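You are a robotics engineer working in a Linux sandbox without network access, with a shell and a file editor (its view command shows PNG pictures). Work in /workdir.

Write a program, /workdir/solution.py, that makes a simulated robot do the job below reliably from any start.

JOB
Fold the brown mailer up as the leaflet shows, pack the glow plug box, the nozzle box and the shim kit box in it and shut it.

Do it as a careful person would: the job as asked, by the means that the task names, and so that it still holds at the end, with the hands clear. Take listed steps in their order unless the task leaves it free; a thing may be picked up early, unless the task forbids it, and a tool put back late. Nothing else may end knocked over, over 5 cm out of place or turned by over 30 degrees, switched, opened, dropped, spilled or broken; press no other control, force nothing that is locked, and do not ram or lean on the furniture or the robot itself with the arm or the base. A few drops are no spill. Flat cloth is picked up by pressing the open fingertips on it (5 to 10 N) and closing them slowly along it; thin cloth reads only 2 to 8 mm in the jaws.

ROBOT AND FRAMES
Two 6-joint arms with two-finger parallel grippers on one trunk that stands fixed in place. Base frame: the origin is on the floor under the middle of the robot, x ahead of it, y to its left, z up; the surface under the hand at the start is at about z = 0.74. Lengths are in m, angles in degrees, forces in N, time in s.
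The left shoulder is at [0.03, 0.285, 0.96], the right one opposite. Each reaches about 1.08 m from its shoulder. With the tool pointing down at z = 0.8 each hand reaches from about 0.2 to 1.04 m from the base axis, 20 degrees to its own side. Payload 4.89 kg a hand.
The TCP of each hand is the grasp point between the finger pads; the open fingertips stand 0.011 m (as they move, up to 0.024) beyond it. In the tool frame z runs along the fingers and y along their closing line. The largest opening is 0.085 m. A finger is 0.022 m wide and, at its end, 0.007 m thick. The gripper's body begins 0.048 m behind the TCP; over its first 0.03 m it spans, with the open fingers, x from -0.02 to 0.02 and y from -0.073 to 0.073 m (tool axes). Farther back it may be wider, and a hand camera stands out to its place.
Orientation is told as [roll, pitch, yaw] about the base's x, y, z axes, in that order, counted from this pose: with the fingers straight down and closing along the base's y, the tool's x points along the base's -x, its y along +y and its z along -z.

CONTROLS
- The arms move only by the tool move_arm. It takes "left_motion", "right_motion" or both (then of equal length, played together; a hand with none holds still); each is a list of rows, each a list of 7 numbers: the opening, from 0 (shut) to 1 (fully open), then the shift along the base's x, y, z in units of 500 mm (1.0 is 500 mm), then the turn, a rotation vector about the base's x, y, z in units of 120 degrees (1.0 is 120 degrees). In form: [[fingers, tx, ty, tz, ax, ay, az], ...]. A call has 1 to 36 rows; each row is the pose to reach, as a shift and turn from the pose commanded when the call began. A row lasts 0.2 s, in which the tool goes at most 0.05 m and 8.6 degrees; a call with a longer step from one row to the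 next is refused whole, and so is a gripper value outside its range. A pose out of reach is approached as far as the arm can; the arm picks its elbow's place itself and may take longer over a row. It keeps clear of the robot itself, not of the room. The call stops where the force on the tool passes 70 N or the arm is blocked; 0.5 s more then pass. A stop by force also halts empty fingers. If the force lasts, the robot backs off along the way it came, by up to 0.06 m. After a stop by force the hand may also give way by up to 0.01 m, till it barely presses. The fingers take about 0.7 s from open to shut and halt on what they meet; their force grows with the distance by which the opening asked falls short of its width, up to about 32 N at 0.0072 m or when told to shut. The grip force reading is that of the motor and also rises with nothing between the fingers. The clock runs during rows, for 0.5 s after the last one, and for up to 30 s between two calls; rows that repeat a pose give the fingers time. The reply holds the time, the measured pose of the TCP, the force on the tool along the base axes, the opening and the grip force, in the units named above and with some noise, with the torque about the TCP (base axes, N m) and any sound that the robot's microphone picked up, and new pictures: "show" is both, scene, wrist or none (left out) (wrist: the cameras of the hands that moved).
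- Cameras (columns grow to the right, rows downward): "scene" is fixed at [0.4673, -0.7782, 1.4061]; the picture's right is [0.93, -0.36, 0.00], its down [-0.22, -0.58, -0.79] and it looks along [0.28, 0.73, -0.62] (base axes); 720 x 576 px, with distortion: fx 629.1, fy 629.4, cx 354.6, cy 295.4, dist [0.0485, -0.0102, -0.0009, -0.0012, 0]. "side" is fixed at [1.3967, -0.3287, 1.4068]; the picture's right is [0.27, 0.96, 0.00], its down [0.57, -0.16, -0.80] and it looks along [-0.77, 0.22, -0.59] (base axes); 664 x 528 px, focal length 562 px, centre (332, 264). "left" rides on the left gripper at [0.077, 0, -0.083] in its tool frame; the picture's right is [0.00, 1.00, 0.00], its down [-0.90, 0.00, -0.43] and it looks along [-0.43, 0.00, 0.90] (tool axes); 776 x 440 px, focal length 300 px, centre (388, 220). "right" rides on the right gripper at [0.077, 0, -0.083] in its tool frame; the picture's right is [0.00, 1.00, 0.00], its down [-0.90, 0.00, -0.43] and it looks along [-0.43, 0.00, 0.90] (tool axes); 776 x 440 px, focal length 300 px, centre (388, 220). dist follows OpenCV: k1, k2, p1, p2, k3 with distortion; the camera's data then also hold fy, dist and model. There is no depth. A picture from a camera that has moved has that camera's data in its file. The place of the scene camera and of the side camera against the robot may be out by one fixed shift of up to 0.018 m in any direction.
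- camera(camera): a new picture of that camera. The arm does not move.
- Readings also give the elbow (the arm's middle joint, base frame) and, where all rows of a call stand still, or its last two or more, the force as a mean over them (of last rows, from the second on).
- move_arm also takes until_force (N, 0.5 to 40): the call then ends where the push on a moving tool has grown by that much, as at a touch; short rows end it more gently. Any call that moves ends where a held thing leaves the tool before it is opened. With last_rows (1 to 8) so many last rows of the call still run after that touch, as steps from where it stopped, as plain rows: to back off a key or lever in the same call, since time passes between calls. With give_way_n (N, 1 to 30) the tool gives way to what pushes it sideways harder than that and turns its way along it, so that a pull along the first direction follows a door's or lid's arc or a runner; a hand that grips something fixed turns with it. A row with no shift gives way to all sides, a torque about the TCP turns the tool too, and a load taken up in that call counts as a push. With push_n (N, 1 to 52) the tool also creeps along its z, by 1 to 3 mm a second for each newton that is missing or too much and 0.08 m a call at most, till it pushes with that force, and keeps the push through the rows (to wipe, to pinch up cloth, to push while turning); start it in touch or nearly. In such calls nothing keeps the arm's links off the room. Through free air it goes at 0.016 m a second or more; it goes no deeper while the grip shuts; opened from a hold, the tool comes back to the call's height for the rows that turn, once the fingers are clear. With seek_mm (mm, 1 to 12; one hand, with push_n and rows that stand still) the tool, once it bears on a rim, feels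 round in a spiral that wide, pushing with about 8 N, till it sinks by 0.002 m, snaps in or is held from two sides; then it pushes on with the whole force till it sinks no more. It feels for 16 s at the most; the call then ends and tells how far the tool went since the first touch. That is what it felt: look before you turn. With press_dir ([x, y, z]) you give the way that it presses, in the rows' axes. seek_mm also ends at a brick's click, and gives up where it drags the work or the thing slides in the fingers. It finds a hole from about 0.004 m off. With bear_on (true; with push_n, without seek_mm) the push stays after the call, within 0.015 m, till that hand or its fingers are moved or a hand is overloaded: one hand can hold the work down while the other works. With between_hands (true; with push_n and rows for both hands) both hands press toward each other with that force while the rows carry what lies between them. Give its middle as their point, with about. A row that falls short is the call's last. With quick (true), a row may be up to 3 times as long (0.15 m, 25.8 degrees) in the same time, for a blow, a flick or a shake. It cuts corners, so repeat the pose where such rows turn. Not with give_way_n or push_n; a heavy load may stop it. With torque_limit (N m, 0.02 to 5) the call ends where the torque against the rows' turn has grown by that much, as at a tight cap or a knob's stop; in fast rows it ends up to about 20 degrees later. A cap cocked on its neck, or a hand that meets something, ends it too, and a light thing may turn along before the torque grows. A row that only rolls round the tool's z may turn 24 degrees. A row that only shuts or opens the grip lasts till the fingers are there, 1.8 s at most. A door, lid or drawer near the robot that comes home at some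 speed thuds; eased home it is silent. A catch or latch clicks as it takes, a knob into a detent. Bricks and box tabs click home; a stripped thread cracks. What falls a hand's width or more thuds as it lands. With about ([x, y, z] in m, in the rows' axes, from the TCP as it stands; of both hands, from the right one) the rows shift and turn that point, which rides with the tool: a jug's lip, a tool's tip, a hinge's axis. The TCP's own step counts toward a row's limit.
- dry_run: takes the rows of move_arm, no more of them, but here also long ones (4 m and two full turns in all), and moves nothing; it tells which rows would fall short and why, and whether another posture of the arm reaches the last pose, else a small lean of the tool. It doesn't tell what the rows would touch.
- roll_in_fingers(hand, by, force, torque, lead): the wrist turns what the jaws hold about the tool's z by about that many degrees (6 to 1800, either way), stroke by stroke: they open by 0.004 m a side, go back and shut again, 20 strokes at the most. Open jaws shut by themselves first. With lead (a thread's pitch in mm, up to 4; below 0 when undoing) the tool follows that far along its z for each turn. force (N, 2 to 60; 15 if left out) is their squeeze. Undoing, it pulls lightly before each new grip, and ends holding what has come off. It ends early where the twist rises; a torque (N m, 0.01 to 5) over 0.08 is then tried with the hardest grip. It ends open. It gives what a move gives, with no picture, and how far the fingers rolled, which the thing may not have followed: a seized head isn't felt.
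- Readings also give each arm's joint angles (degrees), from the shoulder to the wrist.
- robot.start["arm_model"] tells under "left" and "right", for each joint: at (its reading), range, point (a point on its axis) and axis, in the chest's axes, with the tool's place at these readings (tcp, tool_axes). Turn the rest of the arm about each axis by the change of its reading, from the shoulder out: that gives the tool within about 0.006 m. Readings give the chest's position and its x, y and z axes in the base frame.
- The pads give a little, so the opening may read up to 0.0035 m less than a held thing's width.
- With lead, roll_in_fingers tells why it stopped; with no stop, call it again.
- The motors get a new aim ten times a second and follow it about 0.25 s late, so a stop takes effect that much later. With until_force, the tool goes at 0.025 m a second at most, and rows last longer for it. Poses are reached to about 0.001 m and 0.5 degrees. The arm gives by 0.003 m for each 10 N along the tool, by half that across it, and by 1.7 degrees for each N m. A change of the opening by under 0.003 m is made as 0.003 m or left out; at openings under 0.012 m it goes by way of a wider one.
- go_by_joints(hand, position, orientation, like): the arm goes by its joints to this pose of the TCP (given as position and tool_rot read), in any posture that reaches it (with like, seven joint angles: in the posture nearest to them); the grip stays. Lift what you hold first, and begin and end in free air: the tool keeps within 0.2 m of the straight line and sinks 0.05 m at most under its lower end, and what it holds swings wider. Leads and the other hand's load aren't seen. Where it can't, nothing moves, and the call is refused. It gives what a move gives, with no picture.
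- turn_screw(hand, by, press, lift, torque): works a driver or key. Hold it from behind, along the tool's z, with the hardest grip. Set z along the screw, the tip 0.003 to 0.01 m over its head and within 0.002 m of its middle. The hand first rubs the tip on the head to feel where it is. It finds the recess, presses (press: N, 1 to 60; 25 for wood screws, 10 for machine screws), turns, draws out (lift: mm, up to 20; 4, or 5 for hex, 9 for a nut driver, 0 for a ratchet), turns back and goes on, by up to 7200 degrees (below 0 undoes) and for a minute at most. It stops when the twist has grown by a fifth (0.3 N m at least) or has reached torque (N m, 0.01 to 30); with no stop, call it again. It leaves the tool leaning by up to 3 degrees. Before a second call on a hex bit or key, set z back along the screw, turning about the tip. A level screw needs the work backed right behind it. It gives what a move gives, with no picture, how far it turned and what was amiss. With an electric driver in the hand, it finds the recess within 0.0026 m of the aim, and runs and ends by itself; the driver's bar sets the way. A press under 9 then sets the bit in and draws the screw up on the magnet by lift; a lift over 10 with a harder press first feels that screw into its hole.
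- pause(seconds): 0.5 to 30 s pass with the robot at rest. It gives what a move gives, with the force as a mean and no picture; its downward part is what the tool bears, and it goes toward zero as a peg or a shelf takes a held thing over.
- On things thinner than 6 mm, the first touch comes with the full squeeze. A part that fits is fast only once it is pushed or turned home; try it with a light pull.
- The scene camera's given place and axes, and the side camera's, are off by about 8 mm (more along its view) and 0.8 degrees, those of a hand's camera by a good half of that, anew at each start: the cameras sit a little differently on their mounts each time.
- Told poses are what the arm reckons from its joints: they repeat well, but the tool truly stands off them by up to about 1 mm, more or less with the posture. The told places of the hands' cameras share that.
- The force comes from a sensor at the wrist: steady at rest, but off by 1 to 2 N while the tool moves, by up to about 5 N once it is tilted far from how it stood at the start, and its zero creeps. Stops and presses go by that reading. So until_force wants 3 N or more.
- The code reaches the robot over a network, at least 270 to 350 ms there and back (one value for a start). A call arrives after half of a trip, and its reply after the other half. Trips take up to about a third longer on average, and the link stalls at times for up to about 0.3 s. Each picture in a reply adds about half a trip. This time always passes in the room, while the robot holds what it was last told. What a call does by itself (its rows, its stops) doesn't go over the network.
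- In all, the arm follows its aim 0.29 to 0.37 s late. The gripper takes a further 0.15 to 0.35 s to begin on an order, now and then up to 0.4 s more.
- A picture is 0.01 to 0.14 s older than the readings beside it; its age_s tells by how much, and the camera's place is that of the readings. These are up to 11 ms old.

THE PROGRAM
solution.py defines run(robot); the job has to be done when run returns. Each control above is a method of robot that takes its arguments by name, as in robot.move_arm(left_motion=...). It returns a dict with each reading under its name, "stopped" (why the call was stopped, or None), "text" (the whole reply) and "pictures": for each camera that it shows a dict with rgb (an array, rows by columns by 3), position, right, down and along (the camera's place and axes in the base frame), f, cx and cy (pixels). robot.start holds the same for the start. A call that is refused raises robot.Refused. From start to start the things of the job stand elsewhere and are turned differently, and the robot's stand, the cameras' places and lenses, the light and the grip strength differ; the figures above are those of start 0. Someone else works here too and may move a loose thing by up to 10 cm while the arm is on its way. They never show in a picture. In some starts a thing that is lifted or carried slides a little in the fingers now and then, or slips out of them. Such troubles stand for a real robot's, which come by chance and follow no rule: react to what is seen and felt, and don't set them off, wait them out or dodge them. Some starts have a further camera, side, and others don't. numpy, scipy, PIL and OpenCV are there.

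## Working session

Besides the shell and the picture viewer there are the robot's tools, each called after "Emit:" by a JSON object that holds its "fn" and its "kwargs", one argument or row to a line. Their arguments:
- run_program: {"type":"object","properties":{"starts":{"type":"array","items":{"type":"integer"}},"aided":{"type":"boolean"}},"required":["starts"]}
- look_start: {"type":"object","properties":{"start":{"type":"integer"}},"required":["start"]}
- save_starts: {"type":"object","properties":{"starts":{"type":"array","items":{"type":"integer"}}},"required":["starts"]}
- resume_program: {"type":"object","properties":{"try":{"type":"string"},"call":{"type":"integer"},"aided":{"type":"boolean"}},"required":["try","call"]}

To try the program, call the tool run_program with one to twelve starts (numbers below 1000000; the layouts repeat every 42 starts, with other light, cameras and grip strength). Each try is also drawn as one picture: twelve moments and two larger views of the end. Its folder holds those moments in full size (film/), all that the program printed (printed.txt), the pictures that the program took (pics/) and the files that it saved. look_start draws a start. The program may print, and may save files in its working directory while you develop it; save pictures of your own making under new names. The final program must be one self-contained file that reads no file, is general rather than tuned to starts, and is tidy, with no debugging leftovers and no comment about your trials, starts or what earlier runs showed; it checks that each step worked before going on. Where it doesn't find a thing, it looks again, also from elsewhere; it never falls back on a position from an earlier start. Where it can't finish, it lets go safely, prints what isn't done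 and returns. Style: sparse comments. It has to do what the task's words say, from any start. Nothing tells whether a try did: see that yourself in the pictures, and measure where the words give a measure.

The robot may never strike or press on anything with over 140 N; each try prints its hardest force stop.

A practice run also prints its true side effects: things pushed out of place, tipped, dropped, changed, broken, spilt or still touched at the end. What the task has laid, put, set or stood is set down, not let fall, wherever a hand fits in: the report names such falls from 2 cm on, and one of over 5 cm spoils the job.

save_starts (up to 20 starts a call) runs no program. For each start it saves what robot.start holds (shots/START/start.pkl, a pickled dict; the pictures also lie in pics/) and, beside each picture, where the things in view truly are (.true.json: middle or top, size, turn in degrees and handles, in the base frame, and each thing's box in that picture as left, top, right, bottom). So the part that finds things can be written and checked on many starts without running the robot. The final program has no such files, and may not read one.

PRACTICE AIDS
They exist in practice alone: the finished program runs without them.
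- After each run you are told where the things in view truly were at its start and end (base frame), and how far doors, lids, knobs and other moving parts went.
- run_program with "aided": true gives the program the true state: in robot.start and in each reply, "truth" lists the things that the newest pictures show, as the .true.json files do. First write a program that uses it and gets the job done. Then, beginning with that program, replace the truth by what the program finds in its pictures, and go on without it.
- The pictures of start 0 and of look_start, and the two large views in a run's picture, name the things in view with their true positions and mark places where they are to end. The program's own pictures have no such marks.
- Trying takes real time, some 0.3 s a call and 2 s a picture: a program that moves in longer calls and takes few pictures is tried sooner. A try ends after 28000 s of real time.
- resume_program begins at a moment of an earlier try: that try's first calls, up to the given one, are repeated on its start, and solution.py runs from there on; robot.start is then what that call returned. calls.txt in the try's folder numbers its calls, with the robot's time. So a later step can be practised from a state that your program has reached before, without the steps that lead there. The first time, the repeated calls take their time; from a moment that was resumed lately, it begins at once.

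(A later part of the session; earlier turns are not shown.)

```bash
cd /workdir && cat src/eyes.py
```

```text
def pick(image, pixels):
    """The image's values at these places."""
    p = np.ascontiguousarray(pixels, np.float32).reshape(len(pixels), -1, 2)
    return cv2.remap(image, p, None, cv2.INTER_LINEAR, borderMode=cv2.BORDER_CONSTANT).reshape(pixels.shape[:-1] + image.shape[2:])


def ramp(x, middle, width):
    return np.clip((x - middle) / width, -1, 1).astype(np.float32)


def gripper_blocks(grip):
    """Corners of convex blocks that cover a gripper, in mm from the shut fingertips along the tool's axes."""
    k, s = 42.5 * grip, shortening(85 * grip)
    blocks = [[(12, k - 1, k + 15, s - 2), (12, k - 1, k + 15, s + 45)],
              [(16, k - 1, k + 31, s + 42), (20, 5, 66 + k / 3, 88 + k / 2)]]
    blocks = [[(x * a, y * side, -h) for x, *ys, h in b for y in ys for a in (-1, 1)] for b in blocks for side in (-1, 1)]
    body = [[(x, y * a, -h) for x in xs for a in (-1, 1) for h in hs]
            for xs, y, hs in (((-20, 20), 45, (75, 130)), ((-58, 42), 42, (115, 310)), ((40, 105), 18, (110, 155)))]
    return blocks, body


class Camera:
    """What is learnt about a hand's camera: its colour cast, and how it sits on its mount (degrees, mm)."""

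    def __init__(self):
        self.cast, self.mount = None, np.zeros(6)


class View:
    def __init__(self, picture, camera, own, other):
        self.camera, self.f = camera, picture['f']
        self.centre = np.array([picture['cx'], picture['cy']]) - 0.5
        self.told_axes = np.array([picture[k] for k in ('right', 'down', 'along')], float).T
        self.told_place = np.array(picture['position'], float)
        rgb = picture['rgb'].astype(np.float32)
        self.clear = np.zeros(rgb.shape[:2], np.float32)
        self.clear[3:-3, 3:-3] = 1
        for pose, blocks in ((own, gripper_blocks(own.grip)[0]), (other, sum(gripper_blocks(other.grip), []))):
            for corners in blocks:
                self.cover(pose.tip + np.array(corners) @ pose.R.T / 1000)
        table = self.table_colours(rgb)
        if camera.cast is None:
            chroma = np.log((table[:, 0] + 4) / (table[:, 2] + 4))
            likeness = (np.abs(chroma[:, None] - chroma) < 0.04).sum(1) * (chroma < np.median(chroma) + 0.05)
            colour = np.median(table[np.abs(chroma - chroma[likeness.argmax()]) < 0.06], axis=0)
            camera.cast = colour / 140
        self.rgb = cv2.GaussianBlur(rgb / camera.cast.astype(np.float32), (0, 0), 0.7)

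    def cover(self, corners):
        if ((corners - self.told_place) @ self.told_axes[:, 2]).min() > 0.005:
            hull = cv2.convexHull(self.project(corners).clip(-5000, 5000).astype(np.int32))
            cv2.fillConvexPoly(self.clear, hull, 0)
            cv2.polylines(self.clear, [hull], True, 0, 14)

    def table_colours(self, rgb):
        x, y = np.meshgrid(np.arange(0.55, 0.96, 0.015), np.arange(-0.45, 0.46, 0.015))
        pixels = self.project(np.stack([x, y, 0 * x + 0.74], -1).reshape(-1, 3))
        return pick(cv2.blur(rgb, (5, 5)), pixels)[pick(self.clear, pixels) > 0.9]

    def frame(self, mount=None):
        mount = self.camera.mount if mount is None else mount
        return self.told_axes @ rotvec(np.radians(mount[:3])), self.told_place + self.told_axes @ mount[3:] / 1000

    def project(self, points, mount=None):
        axes, eye = self.frame(mount)
        p = (points - eye) @ axes
        return self.f * p[..., :2] / np.maximum(p[..., 2:], 1e-3) + self.centre

    def rays(self, pixels):
        return np.c_[(pixels - self.centre) / self.f, np.ones(len(pixels))] @ self.frame()[0].T

    def likeness(self, colour):
        """From -1 to 1 for each pixel, how much it has this colour; 0 where a gripper hides the view."""
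        r, g, b = np.log(cv2.blur(self.rgb, (3, 3)) + 4).transpose(2, 0, 1)
        yellow = ramp(3 * g - 2 * r - b, 0.3, 0.2)
        if colour == 'brown':
            like = np.minimum(ramp(r - b, 0.3, 0.15), -yellow)
        elif colour == 'yellow':
            like = np.minimum(ramp(r - b, 0.6, 0.2), yellow)
        elif colour == 'blue':
            like = ramp(b - r, 0.3, 0.2)
        else:
            around = cv2.medianBlur(cv2.resize(np.uint8(40 * b), None, fx=0.25, fy=0.25, interpolation=cv2.INTER_AREA), 41)
            like = np.minimum(ramp(b - cv2.resize(around, b.shape[::-1]) / 40, 0.2, 0.12), ramp(b - r, -0.3, 0.1))
        if colour != 'brown':
            # Fills in the print on a box.
            size = int(self.f * 0.011 / (self.told_place[2] - 0.74)) * 2 + 1
            like = cv2.morphologyEx(cv2.medianBlur(like, 3), cv2.MORPH_CLOSE, cv2.getStructuringElement(cv2.MORPH_ELLIPSE, (size, size)))
        return like * self.clear


TINTS = {'brown': (1, 0, -1), 'yellow': (0, 0.7, -0.7), 'blue': (-0.7, -0.3, 0.7), 'white': (0, 0, 0.7)}


@lru_cache(None)
def rim_of(outline):
    """Points along an outline, its outward normals there, and the half planes that bound it."""
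    corners = np.array(outline, float)
    points, normals = [], []
    for a, b in zip(corners, np.roll(corners, -1, 0)):
        n = int(np.linalg.norm(b - a) / 5.5)
        normal = unit([b[1] - a[1], a[0] - b[0]]) * np.sign(cv2.contourArea(np.float32(corners), True))
        points += [a + (b - a) * (i + 0.5) / n for i in range(n)]
        normals += [normal] * n
    return np.array(points), np.array(normals), ConvexHull(corners).equations


class Shape:
    """Flat faces, each with its turn, shift and outline, standing at a place."""

    def __init__(self, place, frames, outlines, thick, colour):
        self.place, self.frames, self.thick, self.colour = place, frames, thick, colour
        self.rims = [rim_of(tuple(o)) for o in outlines]

    def at(self, face, points):
        Q, t = (np.array(a)[face] for a in zip(*self.frames))
        return self.place.at(np.einsum('nij,nj->ni', Q, points) + t)

    def first_hit(self, view, pixels):
        eye, rays = self.place.local(view.frame()[1]), view.rays(pixels) @ self.place.R
        depths = []
        for (Q, t), (*_, bounds) in zip(self.frames, self.rims):
            e, d = (eye - t) @ Q, rays @ Q
            s = (self.thick / 2 - e[2]) / (d[:, 2] + 1e-9)
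            inside = ((e[:2] + s[:, None] * d[:, :2]) @ bounds[:, :2].T + bounds[:, 2]).max(1) < 0.3
            depths.append(np.where(inside & (s > 0), s, np.inf))
        return np.where(np.isfinite(np.min(depths, 0)), np.argmin(depths, 0), -1)

    def edges(self, view):
        """The edges that the view should show: face, point on it, pixel, outward normal, whether it is on the skyline."""
        face = np.concatenate([np.full(len(r[0]), i) for i, r in enumerate(self.rims)])
        flat, out = (np.vstack([r[i] for r in self.rims]) for i in (0, 1))

        def pixel(p, z):
            return view.project(self.at(face, np.c_[p, np.broadcast_to(z, len(p))]))

        low, high = pixel(flat, 0), pixel(flat, self.thick)
        normal = (pixel(flat + out @ [[0, 1], [-1, 0]], 0) - low) @ [[0, 1], [-1, 0]]
        length = np.linalg.norm(normal, axis=1)
        normal *= (np.sign(((pixel(flat + out, 0) - low) * normal).sum(1)) / (length + 1e-9))[:, None]
        facing = np.array([Q[:, 2] * np.sign((self.place.local(view.frame()[1]) - t) @ Q[:, 2]) for Q, t in self.frames])
        lying = np.array([Q[2, 2] > 0.95 for Q, _ in self.frames])[face]
        z = self.thick * np.where(((high - low) * normal).sum(1) > 0, 1, np.where(lying, 0.8, 0))
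        pixels = pixel(flat, z)
        inner, near, far = self.first_hit(view, np.vstack([pixels + k * normal for k in (-4, 2.5, 6)])).reshape(3, -1)
        skyline = far < 0
        shown = (inner == face) & (near == far) & (length > 0.25) & (skyline | ((facing[face] * facing[far]).sum(1) < 0.8))
        shown &= np.minimum(pick(view.clear, pixels + 3 * normal), pick(view.clear, pixels - 3 * normal)) > 0.9
        return face[shown], np.c_[flat, z][shown], pixels[shown], normal[shown], skyline[shown]

    def steps(self, view, pixels, normal, skyline, reach):
        """Offsets along the normals, and how strong an edge the picture has at each."""
        offsets = np.arange(-reach - 1, reach + 1.1, 0.5)
        if not len(pixels):
            return offsets[2:-2], np.zeros((0, len(offsets) - 4))
        lines = pixels[:, None] + offsets[:, None] * normal[:, None]
        along = (normal @ [[0, 1], [-1, 0]])[:, None]
        colours = np.mean([pick(view.rgb, lines + k * along) for k in (-1.5, 0, 1.5)], axis=0)
        fall = colours[:, :-4] - colours[:, 4:]
        strength = np.where(skyline[:, None], fall @ TINTS[self.colour], 0.5 * np.abs(fall.mean(2)))
        return offsets[2:-2], strength * (pick(view.clear, lines[:, 2:-2]) > 0.9)


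def mailer_shape(place, angles):
    return Shape(place, [panel_frame(name, angles) for name in PANELS], [p[3] for p in PANELS.values()], CARD, 'brown')


def box_shape(name, place):
    L, W, H = GOODS[name]
    frames, outlines = [(np.eye(3), H * UP)], [mirrored([(L / 2, -W / 2), (L / 2, W / 2)])]
    for k, (a, b) in enumerate([(L, W), (W, L)] * 2):
        frames.append((turn(UP, 90 * k) @ turn([1, 0, 0], 90), turn(UP, 90 * k) @ [0, -b / 2, 0]))
        outlines.append(mirrored([(a / 2, 0), (a / 2, H)]))
    return Shape(place, frames, outlines, 0, COLOURS[name])


def fit(views, build, start, spread, reaches=(8, 5, 3, 2, 2), calibrate=False):
    """Varies the numbers that build a shape till its edges lie on those of the pictures.
    Gives the numbers, and for each face how many of its edge points were found and how many were sought."""
    x, n = np.array(start, float), len(start)
    cameras = list(dict.fromkeys(v.camera for v in views)) if calibrate else []
    prior = 1 / np.r_[spread, np.tile([0.5, 0.5, 0.5, 4, 4, 4], len(cameras))]
    for reach in reaches:
        shape, nudged = build(x), [build(x + 0.1 * e) for e in np.eye(n)]
        rows, errors, weights, faces = [], [], [], []
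        for view in views:
            face, points, pixels, normal, skyline = shape.edges(view)
            if not len(face):
                continue
            offsets, strength = shape.steps(view, pixels, normal, skyline, reach + 1)
            i, k = np.arange(len(face)), (strength * np.exp(-0.5 * (offsets / (reach + 1)) ** 2))[:, 1:-1].argmax(1) + 1
            for _ in range(2):
                k = (k + np.sign(strength[i, k + 1] - strength[i, k - 1]).astype(int)
                     * (np.maximum(strength[i, k + 1], strength[i, k - 1]) > strength[i, k])).clip(1, len(offsets) - 2)
            a, b, c = strength[i, k - 1], strength[i, k], strength[i, k + 1]
            errors.append(offsets[k] + 0.25 * (c - a) / np.maximum(2 * b - a - c, 1e-3))
            weights.append(((b >= a) & (b >= c)) * np.clip((b - 3) / 8, 0, 1) * np.where(skyline, 1, 0.4))
            moved = [view.project(s.at(face, points)) for s in nudged]
            moved += [view.project(shape.at(face, points), c.mount + 0.1 * e) if c is view.camera else pixels for c in cameras for e in np.eye(6)]
            rows.append(10 * ((np.array(moved) - pixels) * normal).sum(2).T)
            faces.append(face)
        if not rows:
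            return x, np.zeros(len(shape.frames)), np.zeros(len(shape.frames))
        J, error, weight, face = (np.concatenate(a) for a in (rows, errors, weights, faces))
        gone = np.r_[x - start, np.ravel([c.mount for c in cameras])]
        change = np.zeros(len(prior))
        for scale in (reach, reach / 2, reach / 3, reach / 3):
            w = 0.25 * weight / (1 + ((error - J @ change) / scale) ** 2) ** 2
            change = np.linalg.solve(J.T * w @ J + np.diag(prior ** 2), J.T * w @ error - prior ** 2 * gone)
        x += change[:n]
        for camera, more in zip(cameras, change[n:].reshape(-1, 6)):
            camera.mount += more
    count = np.bincount(face, minlength=len(shape.frames))
    found = np.bincount(face, (weight > 0.05) & (np.abs(error - J @ change) < 1.6), len(count))
    DEBUG.update(views=views, shape=build(x), error=error - J @ change, weight=weight, face=face)  # DBG
    return x, found, count


def search(views, colour, inside, outside, xs, ys, yaws, z=0.74):
    """The place at which the inner points have the colour and no group of outer points has it, with a score up to 1."""
    spots = np.stack(np.meshgrid(xs, ys, [z]), -1).reshape(-1, 1, 3)
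    points = np.vstack([inside, *outside]) / 1000
    parts = np.cumsum([len(inside), *map(len, outside)])[:-1]
    maps = [(v, np.dstack([v.likeness(colour), v.clear])) for v in views]
    best = (-9, None)
    for yaw in yaws:
        like, seen = sum(pick(m, v.project(spots + points @ turn(UP, yaw).T)) for v, m in maps).transpose(2, 0, 1)
        within, *around = (p.mean(1) for p in np.split(like / np.maximum(seen, 1), parts, axis=1))
        score = within - np.max(around, axis=0)
        if score.max() > best[0]:
            best = (score.max(), Place(*spots[score.argmax(), 0, :2], yaw, z))
    return best[1], best[0] / 2


def search_blank(views, xs, ys, yaws):
    table = Table()
    table.take_blank(HOME)
    depth = cv2.distanceTransform(1 - table.free, cv2.DIST_L2, 5) - cv2.distanceTransform(table.free, cv2.DIST_L2, 5)
    groups = []
    for ring in (np.abs(depth - 4) < 0.5, np.abs(depth + 4) < 0.5):
        cells = np.argwhere(ring)[:, ::-1] * table.CELL + table.CORNER
        groups.append(HOME.local(np.c_[cells, np.full(len(cells), 0.743)])[::len(cells) // 60])
    return search(views, 'brown', groups[0], groups[1:], xs, ys, yaws)


def search_box(views, name, xs, ys, yaws, z=0.74):
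    L, W, H = GOODS[name]
    us, vs = np.linspace(8 - L / 2, L / 2 - 8, 5), np.linspace(8 - W / 2, W / 2 - 8, 3)
    h = H if COLOURS[name] == 'white' else 0.6 * H
    outside = [[(u, s * (W / 2 + 13), h) for u in us] for s in (-1, 1)] + [[(s * (L / 2 + 13), v, h) for v in vs] for s in (-1, 1)]
    return search(views, COLOURS[name], [(u, v, h) for u in us for v in vs], outside, xs, ys, yaws, z)


def fit_box(views, name, place, reaches=(10, 7, 5, 3, 2)):
    def placed(x):
        return Place(x[0] / 1000, x[1] / 1000, x[2], place.o[2])

    x, found, count = fit(views, lambda x: box_shape(name, placed(x)), [*place.o[:2] * 1000, place.yaw], [15, 15, 15], reaches)
    return placed(x), found[0] / max(count[0], 15)


def find_box(views, name, around, reach):
    """The box's place within this reach of a point, at that point's level, or None."""
    shifts = np.arange(-reach, reach, 0.008 if reach > 0.2 else 0.005)
    place, score = search_box(views, name, around[0] + shifts, around[1] + shifts, np.arange(0, 180, 12), around[2])
    DEBUG['box'] = (round(float(score), 2),)  # DBG
    if score > 0.55:
        fits = [fit_box(views, name, Place(*place.o[:2], place.yaw + a, around[2])) for a in (0, -7, 7)]
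        DEBUG['box'] += (round(max(f[1] for f in fits), 2),)  # DBG
        return max(fits, key=lambda f: f[1])[0]


def fit_mailer(views, place, angles, loose=(), **options):
    def unpack(x):
        return Place(x[0] / 1000, x[1] / 1000, x[2]), {**angles, **dict(zip(loose, x[3:]))}

    start = [*place.o[:2] * 1000, place.yaw, *(angles.get(name, 0) for name in loose)]
    x, found, count = fit(views, lambda x: mailer_shape(*unpack(x)), start, [20, 20, 10] + [5] * len(loose), **options)
    return *unpack(x), found.sum() / max(count.sum(), 60)


def likeliest(views, place, angles, options):
    """Of these settings of some creases, the one whose edges show best."""
    def rides(panel):
        return panel is not None and (panel in options[0] or rides(PANELS[panel][0]))

    riders = [i for i, panel in enumerate(PANELS) if rides(panel)]
    scores = []
    for option in options:
        shape, score = mailer_shape(place, {**angles, **option}), 0
        for view in views:
            face, _, *edges = shape.edges(view)
            _, strength = shape.steps(view, *(e[np.isin(face, riders)] for e in edges), 1.5)
            score += np.sum(np.clip(strength.max(1) / 14, 0, 1) - 0.35)
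        scores.append(score)
    DEBUG['scores'] = np.array(scores)  # DBG
    return options[int(np.argmax(scores))]


def side_angles(side, outer=90, top=90, inner=90):
    return {side + ' outer': outer, side + ' top': top, side + ' inner': inner}


def settings(name):
    """The states in which a panel may be met."""
    if name.endswith('outer'):
        side = name.split()[0]
        return ([side_angles(side)] + [side_angles(side, a, 41, 65) for a in range(30, 80, 2)]
                + [side_angles(side, a, 0, 0) for a in range(0, 70, 2)])
    span = {'front': (0, 110, 2), 'back': (0, 105, 1), 'lid': (-10, 93, 1), 'flap': (0, 110, 2)}.get(name, (-40, 125, 3))
    return [{name: a} for a in range(*span)]


def read_mailer(views, place, angles, unsure):
    """Place and angles of the mailer near this place, and the share of its edges that bear them out."""
    place = fit_mailer(views, place, angles, reaches=(10, 6, 3))[0]
    for name in unsure:
        angles = {**angles, **likeliest(views, place, angles, settings(name))}
    loose = [name for name in PANELS if name in unsure or name in ('front', 'back', 'lid') and 60 < angles.get(name, 0)]
    return fit_mailer(views, place, angles, loose, reaches=(6, 4, 3, 2, 2))


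def search_mailer(view, place, angles):
    """Where the mailer has gone from this place, as far as one view tells."""
    shape = mailer_shape(place, angles)
    face, points, _, normal, skyline = shape.edges(view)
    some = np.flatnonzero(skyline)[::3]
    rim, out = shape.at(face[some], points[some]), 0.009 * normal[some] @ view.frame()[0][:, :2].T
    shifts = np.arange(-0.135, 0.136, 0.009)
    return search([view], 'brown', place.local(rim - out), [place.local(rim + out)],
                  place.o[0] + shifts, place.o[1] + shifts, place.yaw + np.arange(-40, 41, 4))[0]
```

```bash
cd /workdir; cat t4.py fake.py src/res.py src/r2.py
```

```text
# kinematic dry run: python3 t4.py start ["code"]
from chk import *
import fake, sys
g={}; exec(open('solution.py').read(),g)
rb=fake.Fake(int(sys.argv[1]))
marks=[]
g['log']=lambda *a:None
g['peek']=lambda A,tag,*a,**k:(marks.append((rb.n,tag)),{})[1]
def see(F,tag,views):
    marks.append((rb.n,tag))
    if F.place is None:
        F.place=g['true_frame'](rb.start); F.goods.update({k:g['Place'](*rb.T[k]['centre'][:2],rb.T[k]['yaw']) for k in g['GOODS']})
g['truth_see']=see
g['Folder'].pry_front=(lambda f:lambda s:(f(s),True)[1])(g['Folder'].pry_front)
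g['Folder'].drag=(lambda f:lambda s,way:(f(s,way),setattr(s,'place',way[-1])))(g['Folder'].drag)
if len(sys.argv)>2:
    g['F']=g['Job'](rb); g['F'].place=g['HOME']; exec(sys.argv[2],g)
else: g['run'](rb)
print('time',rb.r['t'],'calls',rb.n)
pickle.dump((rb.trace,marks),open('trace.pkl','wb'))
M=g['HOME']
cur={}; last=None
from itertools import groupby
for n,rows in groupby(rb.trace,key=lambda t:t[0]):
    rows=list(rows); K=max(r[1] for r in rows)
    for k in sorted({*range(3,K,4),K}):
        for r in rows:
            if r[1]==k:
                P=Pose(r[3]+TIP*r[4][:,2],r[4],r[5]); cur[r[2]]=(P,)+body(r[2],P,M)
        msg=''
        for h in {r[2] for r in rows}:
            P,B,q,e=cur[h]
            if e>1: msg+=f' {h} IK{e:.0f}'
            msg+=''.join(f' {h} LIM{j}:{a:.0f}' for j,a in zip(J,q) if not AM[h]['range'][j][0]+6<a<AM[h]['range'][j][1]-6)
            if h=='right' and B['_p'][3][1]<-0.46: msg+=' w1(%.2f,%.2f,%.2f)'%tuple(B['_p'][3])
            for nme,X in B.items():
                if nme not in('_p','pad','backing') and X[:,2].min()<8: msg+=f' {h} {nme}/table {X[:,2].min():.0f}'
        if len(cur)==2:
            L=np.vstack([X for nme,X in cur['left'][1].items() if nme!='_p'])[::2]; Rr=np.vstack([X for nme,X in cur['right'][1].items() if nme!='_p'])[::2]
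            d=cKDTree(L).query(Rr,distance_upper_bound=30)[0].min()
            if d<22: msg+=f' arms {d:.0f}'
        if msg: print(n,k,'before',next((t for m,t in marks if m>=n),''),msg)
"""kinematic stand-in for the robot: catches code errors, records aims"""
import pickle, json, sys, numpy as np
from scipy.spatial.transform import Rotation as Rot
D=np.diag([-1.,1,-1])
class Refused(Exception): pass
class Fake:
    Refused=Refused
    def __init__(s,n):
        s.start=pickle.load(open(f'/workdir/shots/{n}/start.pkl','rb')); s.T=json.load(open('/workdir/all_truth.json'))[str(n%42)]
        s.start['truth']=list(s.T.values()); s.r={k:v for k,v in s.start.items() if k!='pictures'}; s.r['stopped']=None; s.trace=[]; s.n=0
    def camera(s,camera): s.r['t']+=.45; return {'truth':list(s.T.values()),'pictures':{}}
    def move_arm(s,left_motion=None,right_motion=None,**o):
        r=dict(s.r); s.n+=1
        for h,m in (('left',left_motion),('right',right_motion)):
            if m is None: continue
            assert 1<=len(m)<=36
            m=np.array(m); p0=np.array(r[h+'_position']); R0=Rot.from_euler('xyz',r[h+'_tool_rot'],degrees=True)
            st=np.diff(np.vstack([np.zeros(3),m[:,1:4]*.5]),axis=0); assert np.linalg.norm(st,axis=1).max()<=.0501,st
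            Rs=Rot.from_rotvec(np.vstack([np.zeros(3),m[:,4:]*120]),degrees=True); assert np.degrees((Rs[1:]*Rs[:-1].inv()).magnitude()).max()<=8.6
            for k in range(len(m)): s.trace.append((s.n,k,h,p0+m[k,1:4]*.5,(Rs[k+1]*R0).as_matrix()@D,m[k,0]))
            r[h+'_position']=list(p0+m[-1,1:4]*.5); r[h+'_tool_rot']=list((Rs[-1]*R0).as_euler('xyz',degrees=True)); r[h+'_width']=m[-1,0]*.085
            n=len(m)
        r['t']=s.r['t']+n*.2+.9; r['text']=''; r['pictures']={}; r['truth']=list(s.T.values()); s.r=r; return r


def resumed(robot, grips=(None, None)):
    A = Arms(robot)
    for h, g in zip(HANDS, grips):
        if g is not None:
            A.aim[h].grip = g
        if A.force(h)[2] > 6:
            A.resync(h, [-0.22, 0, -1])
    return A


def run(robot):
    job = Job.__new__(Job)
    A = resumed(robot, (0.0, None))
    Folder.__init__(job, A, true_frame(robot.camera(camera='scene')))
    job.place = Place(0.624, 0.111, job.place.yaw)
    self = job
    log('place', job.place.o, job.place.yaw)
    side = 'right'
    s = 1
    R = tool(0, (0, -8))
    def N(tag):
        T = peek(A, tag, self.place, HANDS, ('scene', 'right'))
        log('      ', {k[13:]: v.get('now') for k, v in T.items() if k in ('brown mailer right outer wall', 'brown mailer right wall top', 'brown mailer right inner wall', 'brown mailer back wall', 'brown mailer right back ear', 'brown mailer right front ear')})
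    def jaws(w, z, outer=101):
        return self.at(np.array([s * (outer - w / 2), -12, z]) + shortening(w) * R[:, 2], R, w / 85)

    def straddle(a):
        u, _, z = on_panel(side + ' inner', {side + ' outer': 90, side + ' top': 90, side + ' inner': a}, s * 224, 0, 0)
        outer = np.interp(a, [15, 40], [110, 101])
        return jaws(outer - s * u, z, outer)
    N('start')
    self.go(**{side: [straddle(a) for a in (5, 10, 20, 30, 40, 50, 60)] + [jaws(31, 30), jaws(30, 16)]}, step=0.005, hold=1)
    self.go(right=[jaws(w, 16, 100) for w in (26, 26, 22, 22, 18, 18, 14, 14, 11, 11)], hold=1)
    N('held')
    self.let_go('left')
    def push(a):
        R = tool(0, (-20, 0))
        return self.at(behind('flap', {'back': a}, -55, 282, R), R)
    self.go(left=self.over('left', push(70), 1.03))
    for a in (84, 87, 90, 93):
        self.go(left=push(a), step=0.01, hold=1)
        N('b%d' % a)
    self.go(right=jaws(10, 16, 100).but(grip=0), hold=3)
    N('shut')
    R2 = tool(0, (0, -25))
    def J(w, z, v=8):
        return self.at((s * (100 - w / 2), v, z), R2, w / 85)
    self.go(right=[jaws(16, 16, 102)] * 3 + [J(16, 24)] + [J(11, 24)] * 3, step=0.005)
    N('leant')
    for z in (15, 10, 5):
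        self.go(right=J(11, z), step=0.002, hold=1)
        N('z%d' % z)
        if A.force('right')[2] > 30: break
    self.go(right=[A.aim['right'].but(grip=0.35)] * 4 + [A.aim['right'].but(grip=0.35, z=0.84)], step=0.02)
    N('open')
```

```bash
cd /workdir && cat data.py vt.py v6.py; ls runs | tail -30
```

```text
import json, glob, os, numpy as np
from PIL import Image
def looks(run):
    d=glob.glob('/workdir/runs/%s'%run)[0]
    P=[]
    for f in sorted(glob.glob(d+'/pics/*_left.json')+glob.glob(d+'/pics/*_right.json')):
        j=json.load(open(f)); j['file']=f[:-5]+'.png'; P.append(j)
    out=[]; k={'left':-1,'right':-1}
    for l in open(d+'/looks.jsonl'):
        l=json.loads(l)
        for v in l['views']:
            c=[(i,p) for i,p in enumerate(P) if i>k[v['hand']] and v['hand'] in os.path.basename(p['file']) and np.linalg.norm(np.array(p['position'])-v['position'])<2e-4]
            k[v['hand']],v['pic']=c[0]
        out.append(l)
    return out
def picture(v):
    p=dict(v['pic']); p['rgb']=np.array(Image.open(p['file']).convert('RGB')); return p
import sys,time; sys.path.insert(0,'/workdir')
from data import *
DEBUG={}
for f in ('motion','model','plan','eyes','dbg'): exec(open('/workdir/src/%s.py'%f).read())
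TN={'front':'front wall','back':'back wall','lid':'lid','flap':'tuck flap'}
for s in ('left','right'):
    for k,v in {'front ear':'front ear','back ear':'back ear','outer':'outer wall','top':'wall top','inner':'inner wall','wing':'lid wing'}.items(): TN[s+' '+k]=s+' '+v
def tang(T): return {k:T['brown mailer '+v]['now'] for k,v in TN.items() if 'brown mailer '+v in T}
def tplace(T): return true_frame({'truth':list(T.values())})
def mkviews(l,cams):
    return [View(picture(v),cams[v['hand']],Pose(*v['hands'][v['hand']]),Pose(*v['hands'][OTHER[v['hand']]])) for v in l['views']]
def diff(a,b): return np.r_[(a.o-b.o)[:2]*1000,wrap(a.yaw-b.yaw)]
def draw(view,shape,sc=2):
    im=cv2.resize(np.uint8((view.rgb*(0.6+0.4*view.clear[...,None])).clip(0,255)),None,fx=sc,fy=sc,interpolation=cv2.INTER_CUBIC)
    for sh in (shape if isinstance(shape,list) else [shape]):
        face,_,px,n,sky=sh.edges(view)
        for p,k in zip(px,sky): cv2.circle(im,tuple(np.round(((p+.5)*sc-.5)*16).astype(int).tolist()),20,(0,255,0) if k else (255,0,255),-1,cv2.LINE_AA,4)
    return im
def save(ims,cols=1):
    h=max(i.shape[0] for i in ims); w=max(i.shape[1] for i in ims); o=np.zeros((h*((len(ims)+cols-1)//cols),w*cols,3),np.uint8)
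    for k,i in enumerate(ims): o[k//cols*h:k//cols*h+i.shape[0],k%cols*w:k%cols*w+i.shape[1]]=i
    Image.fromarray(o).save('/workdir/pics/a.png')
from vt import *
import pickle
C=pickle.load(open('cams.pkl','rb'))
def both(**k): return {s+' '+n.replace('_',' '):v for n,v in k.items() for s in HANDS}
def one(s,**k): return {s+' '+n.replace('_',' '):v for n,v in k.items()}
STEP={'front':({'front':86,**both(front_ear=-26)},['front']),
'back':({'back':86,'front':78,**both(back_ear=-14)},['back']),
'left ears':({'front':90,'back':73,**one('left',front_ear=88,back_ear=86)},['back','left front ear','left back ear']),
'right ears':(one('right',front_ear=88,back_ear=86),['back','right front ear','right back ear']),
'upright':({'back':87},['back']),
'right side':(one('right',front_ear=90,back_ear=90,outer=90,top=90,inner=90),['back','right outer']),
'left side':(one('left',front_ear=90,back_ear=90,outer=90,top=90,inner=90),['left outer']),
'wings':(both(wing=90),['left wing','right wing']),
'flap':({'flap':52,'lid':-3},['lid','flap']),
'shut':({'flap':90,'lid':90},['lid','left wing','right wing'])}
rs=np.random.RandomState(0)
for st in map(int,sys.argv[1].split(',')):
    L=looks('034_start%d'%st); cams={h:Camera() for h in HANDS}
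    for h in HANDS: cams[h].cast,cams[h].mount=C[st][h]
    ang={}; lev=2.8
    for l in L:
        tag=l['tag']; T=l['truth']; t=time.time(); TA=tang(T)
        if tag=='calibrate': p=tplace(T)
        if tag.split()[0] in('over','held','packed') and 'b' in sys.argv[2]:
            n=tag.split(' ',1)[1]; V=mkviews(l,cams)
            if n not in T: print(st,tag,'no truth'); continue
            z=T[n]['centre'][2]-GOODS[n][2]/2000; tp=Place(*T[n]['centre'][:2],T[n]['yaw'],z)
            q=find_box(V,n,tp.o+[.013,-.011,0],0.13 if tag[0]=='o' else .05)
            d='None' if q is None else diff(q,tp)
            if q is not None: d[2]=wrap(d[2],180)
            print(st,tag[:11],d,DEBUG['box'],'t%.1f'%(time.time()-t),end=' | ' if tag[0]!='p' else '\n')
        if tag not in STEP or 'm' not in sys.argv[2]: continue
        V=mkviews(l,cams)
        new,loose=STEP[tag]; ang.update(new)
        p,ang,al=read_mailer(V,p,ang,loose)
        s='%d %s %s %.2f '%(st,tag,diff(p,tplace(T)),al)+' '.join('%s %.1f/%s'%(''.join(w[0] for w in n.split()) if ' ' in n else n,ang[n],TA.get(n,'-')) for n in loose)+' t%.1f'%(time.time()-t)
        if 's' in sys.argv[2]:
            a=rs.rand()*6.28; w=Place(p.o[0]+.09*np.cos(a),p.o[1]+.09*np.sin(a),p.yaw+rs.randn()*10)
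            s+=' | wrong %.2f'%fit_mailer(V,w,ang)[2]
            for v in V:
                q=search_mailer(v,w,ang); q,_,al=fit_mailer(V,q,ang,reaches=(10,6,3,2)); s+=' %s %.2f'%(diff(q,p),al)
        print(s)
017_start2
018_start2
019_start2
020_start2
021_start2
022_start2
023_start2
024_start2
025_start2
026_start2
027_start2
027_start25
027_start7
028_start2
029_start2
030_start2
031_start2
032_start2
033_start2
034_start13
034_start20
034_start23
034_start25
034_start34
034_start41
034_start5
034_start7
035_start23
036_start23
037_start23
```

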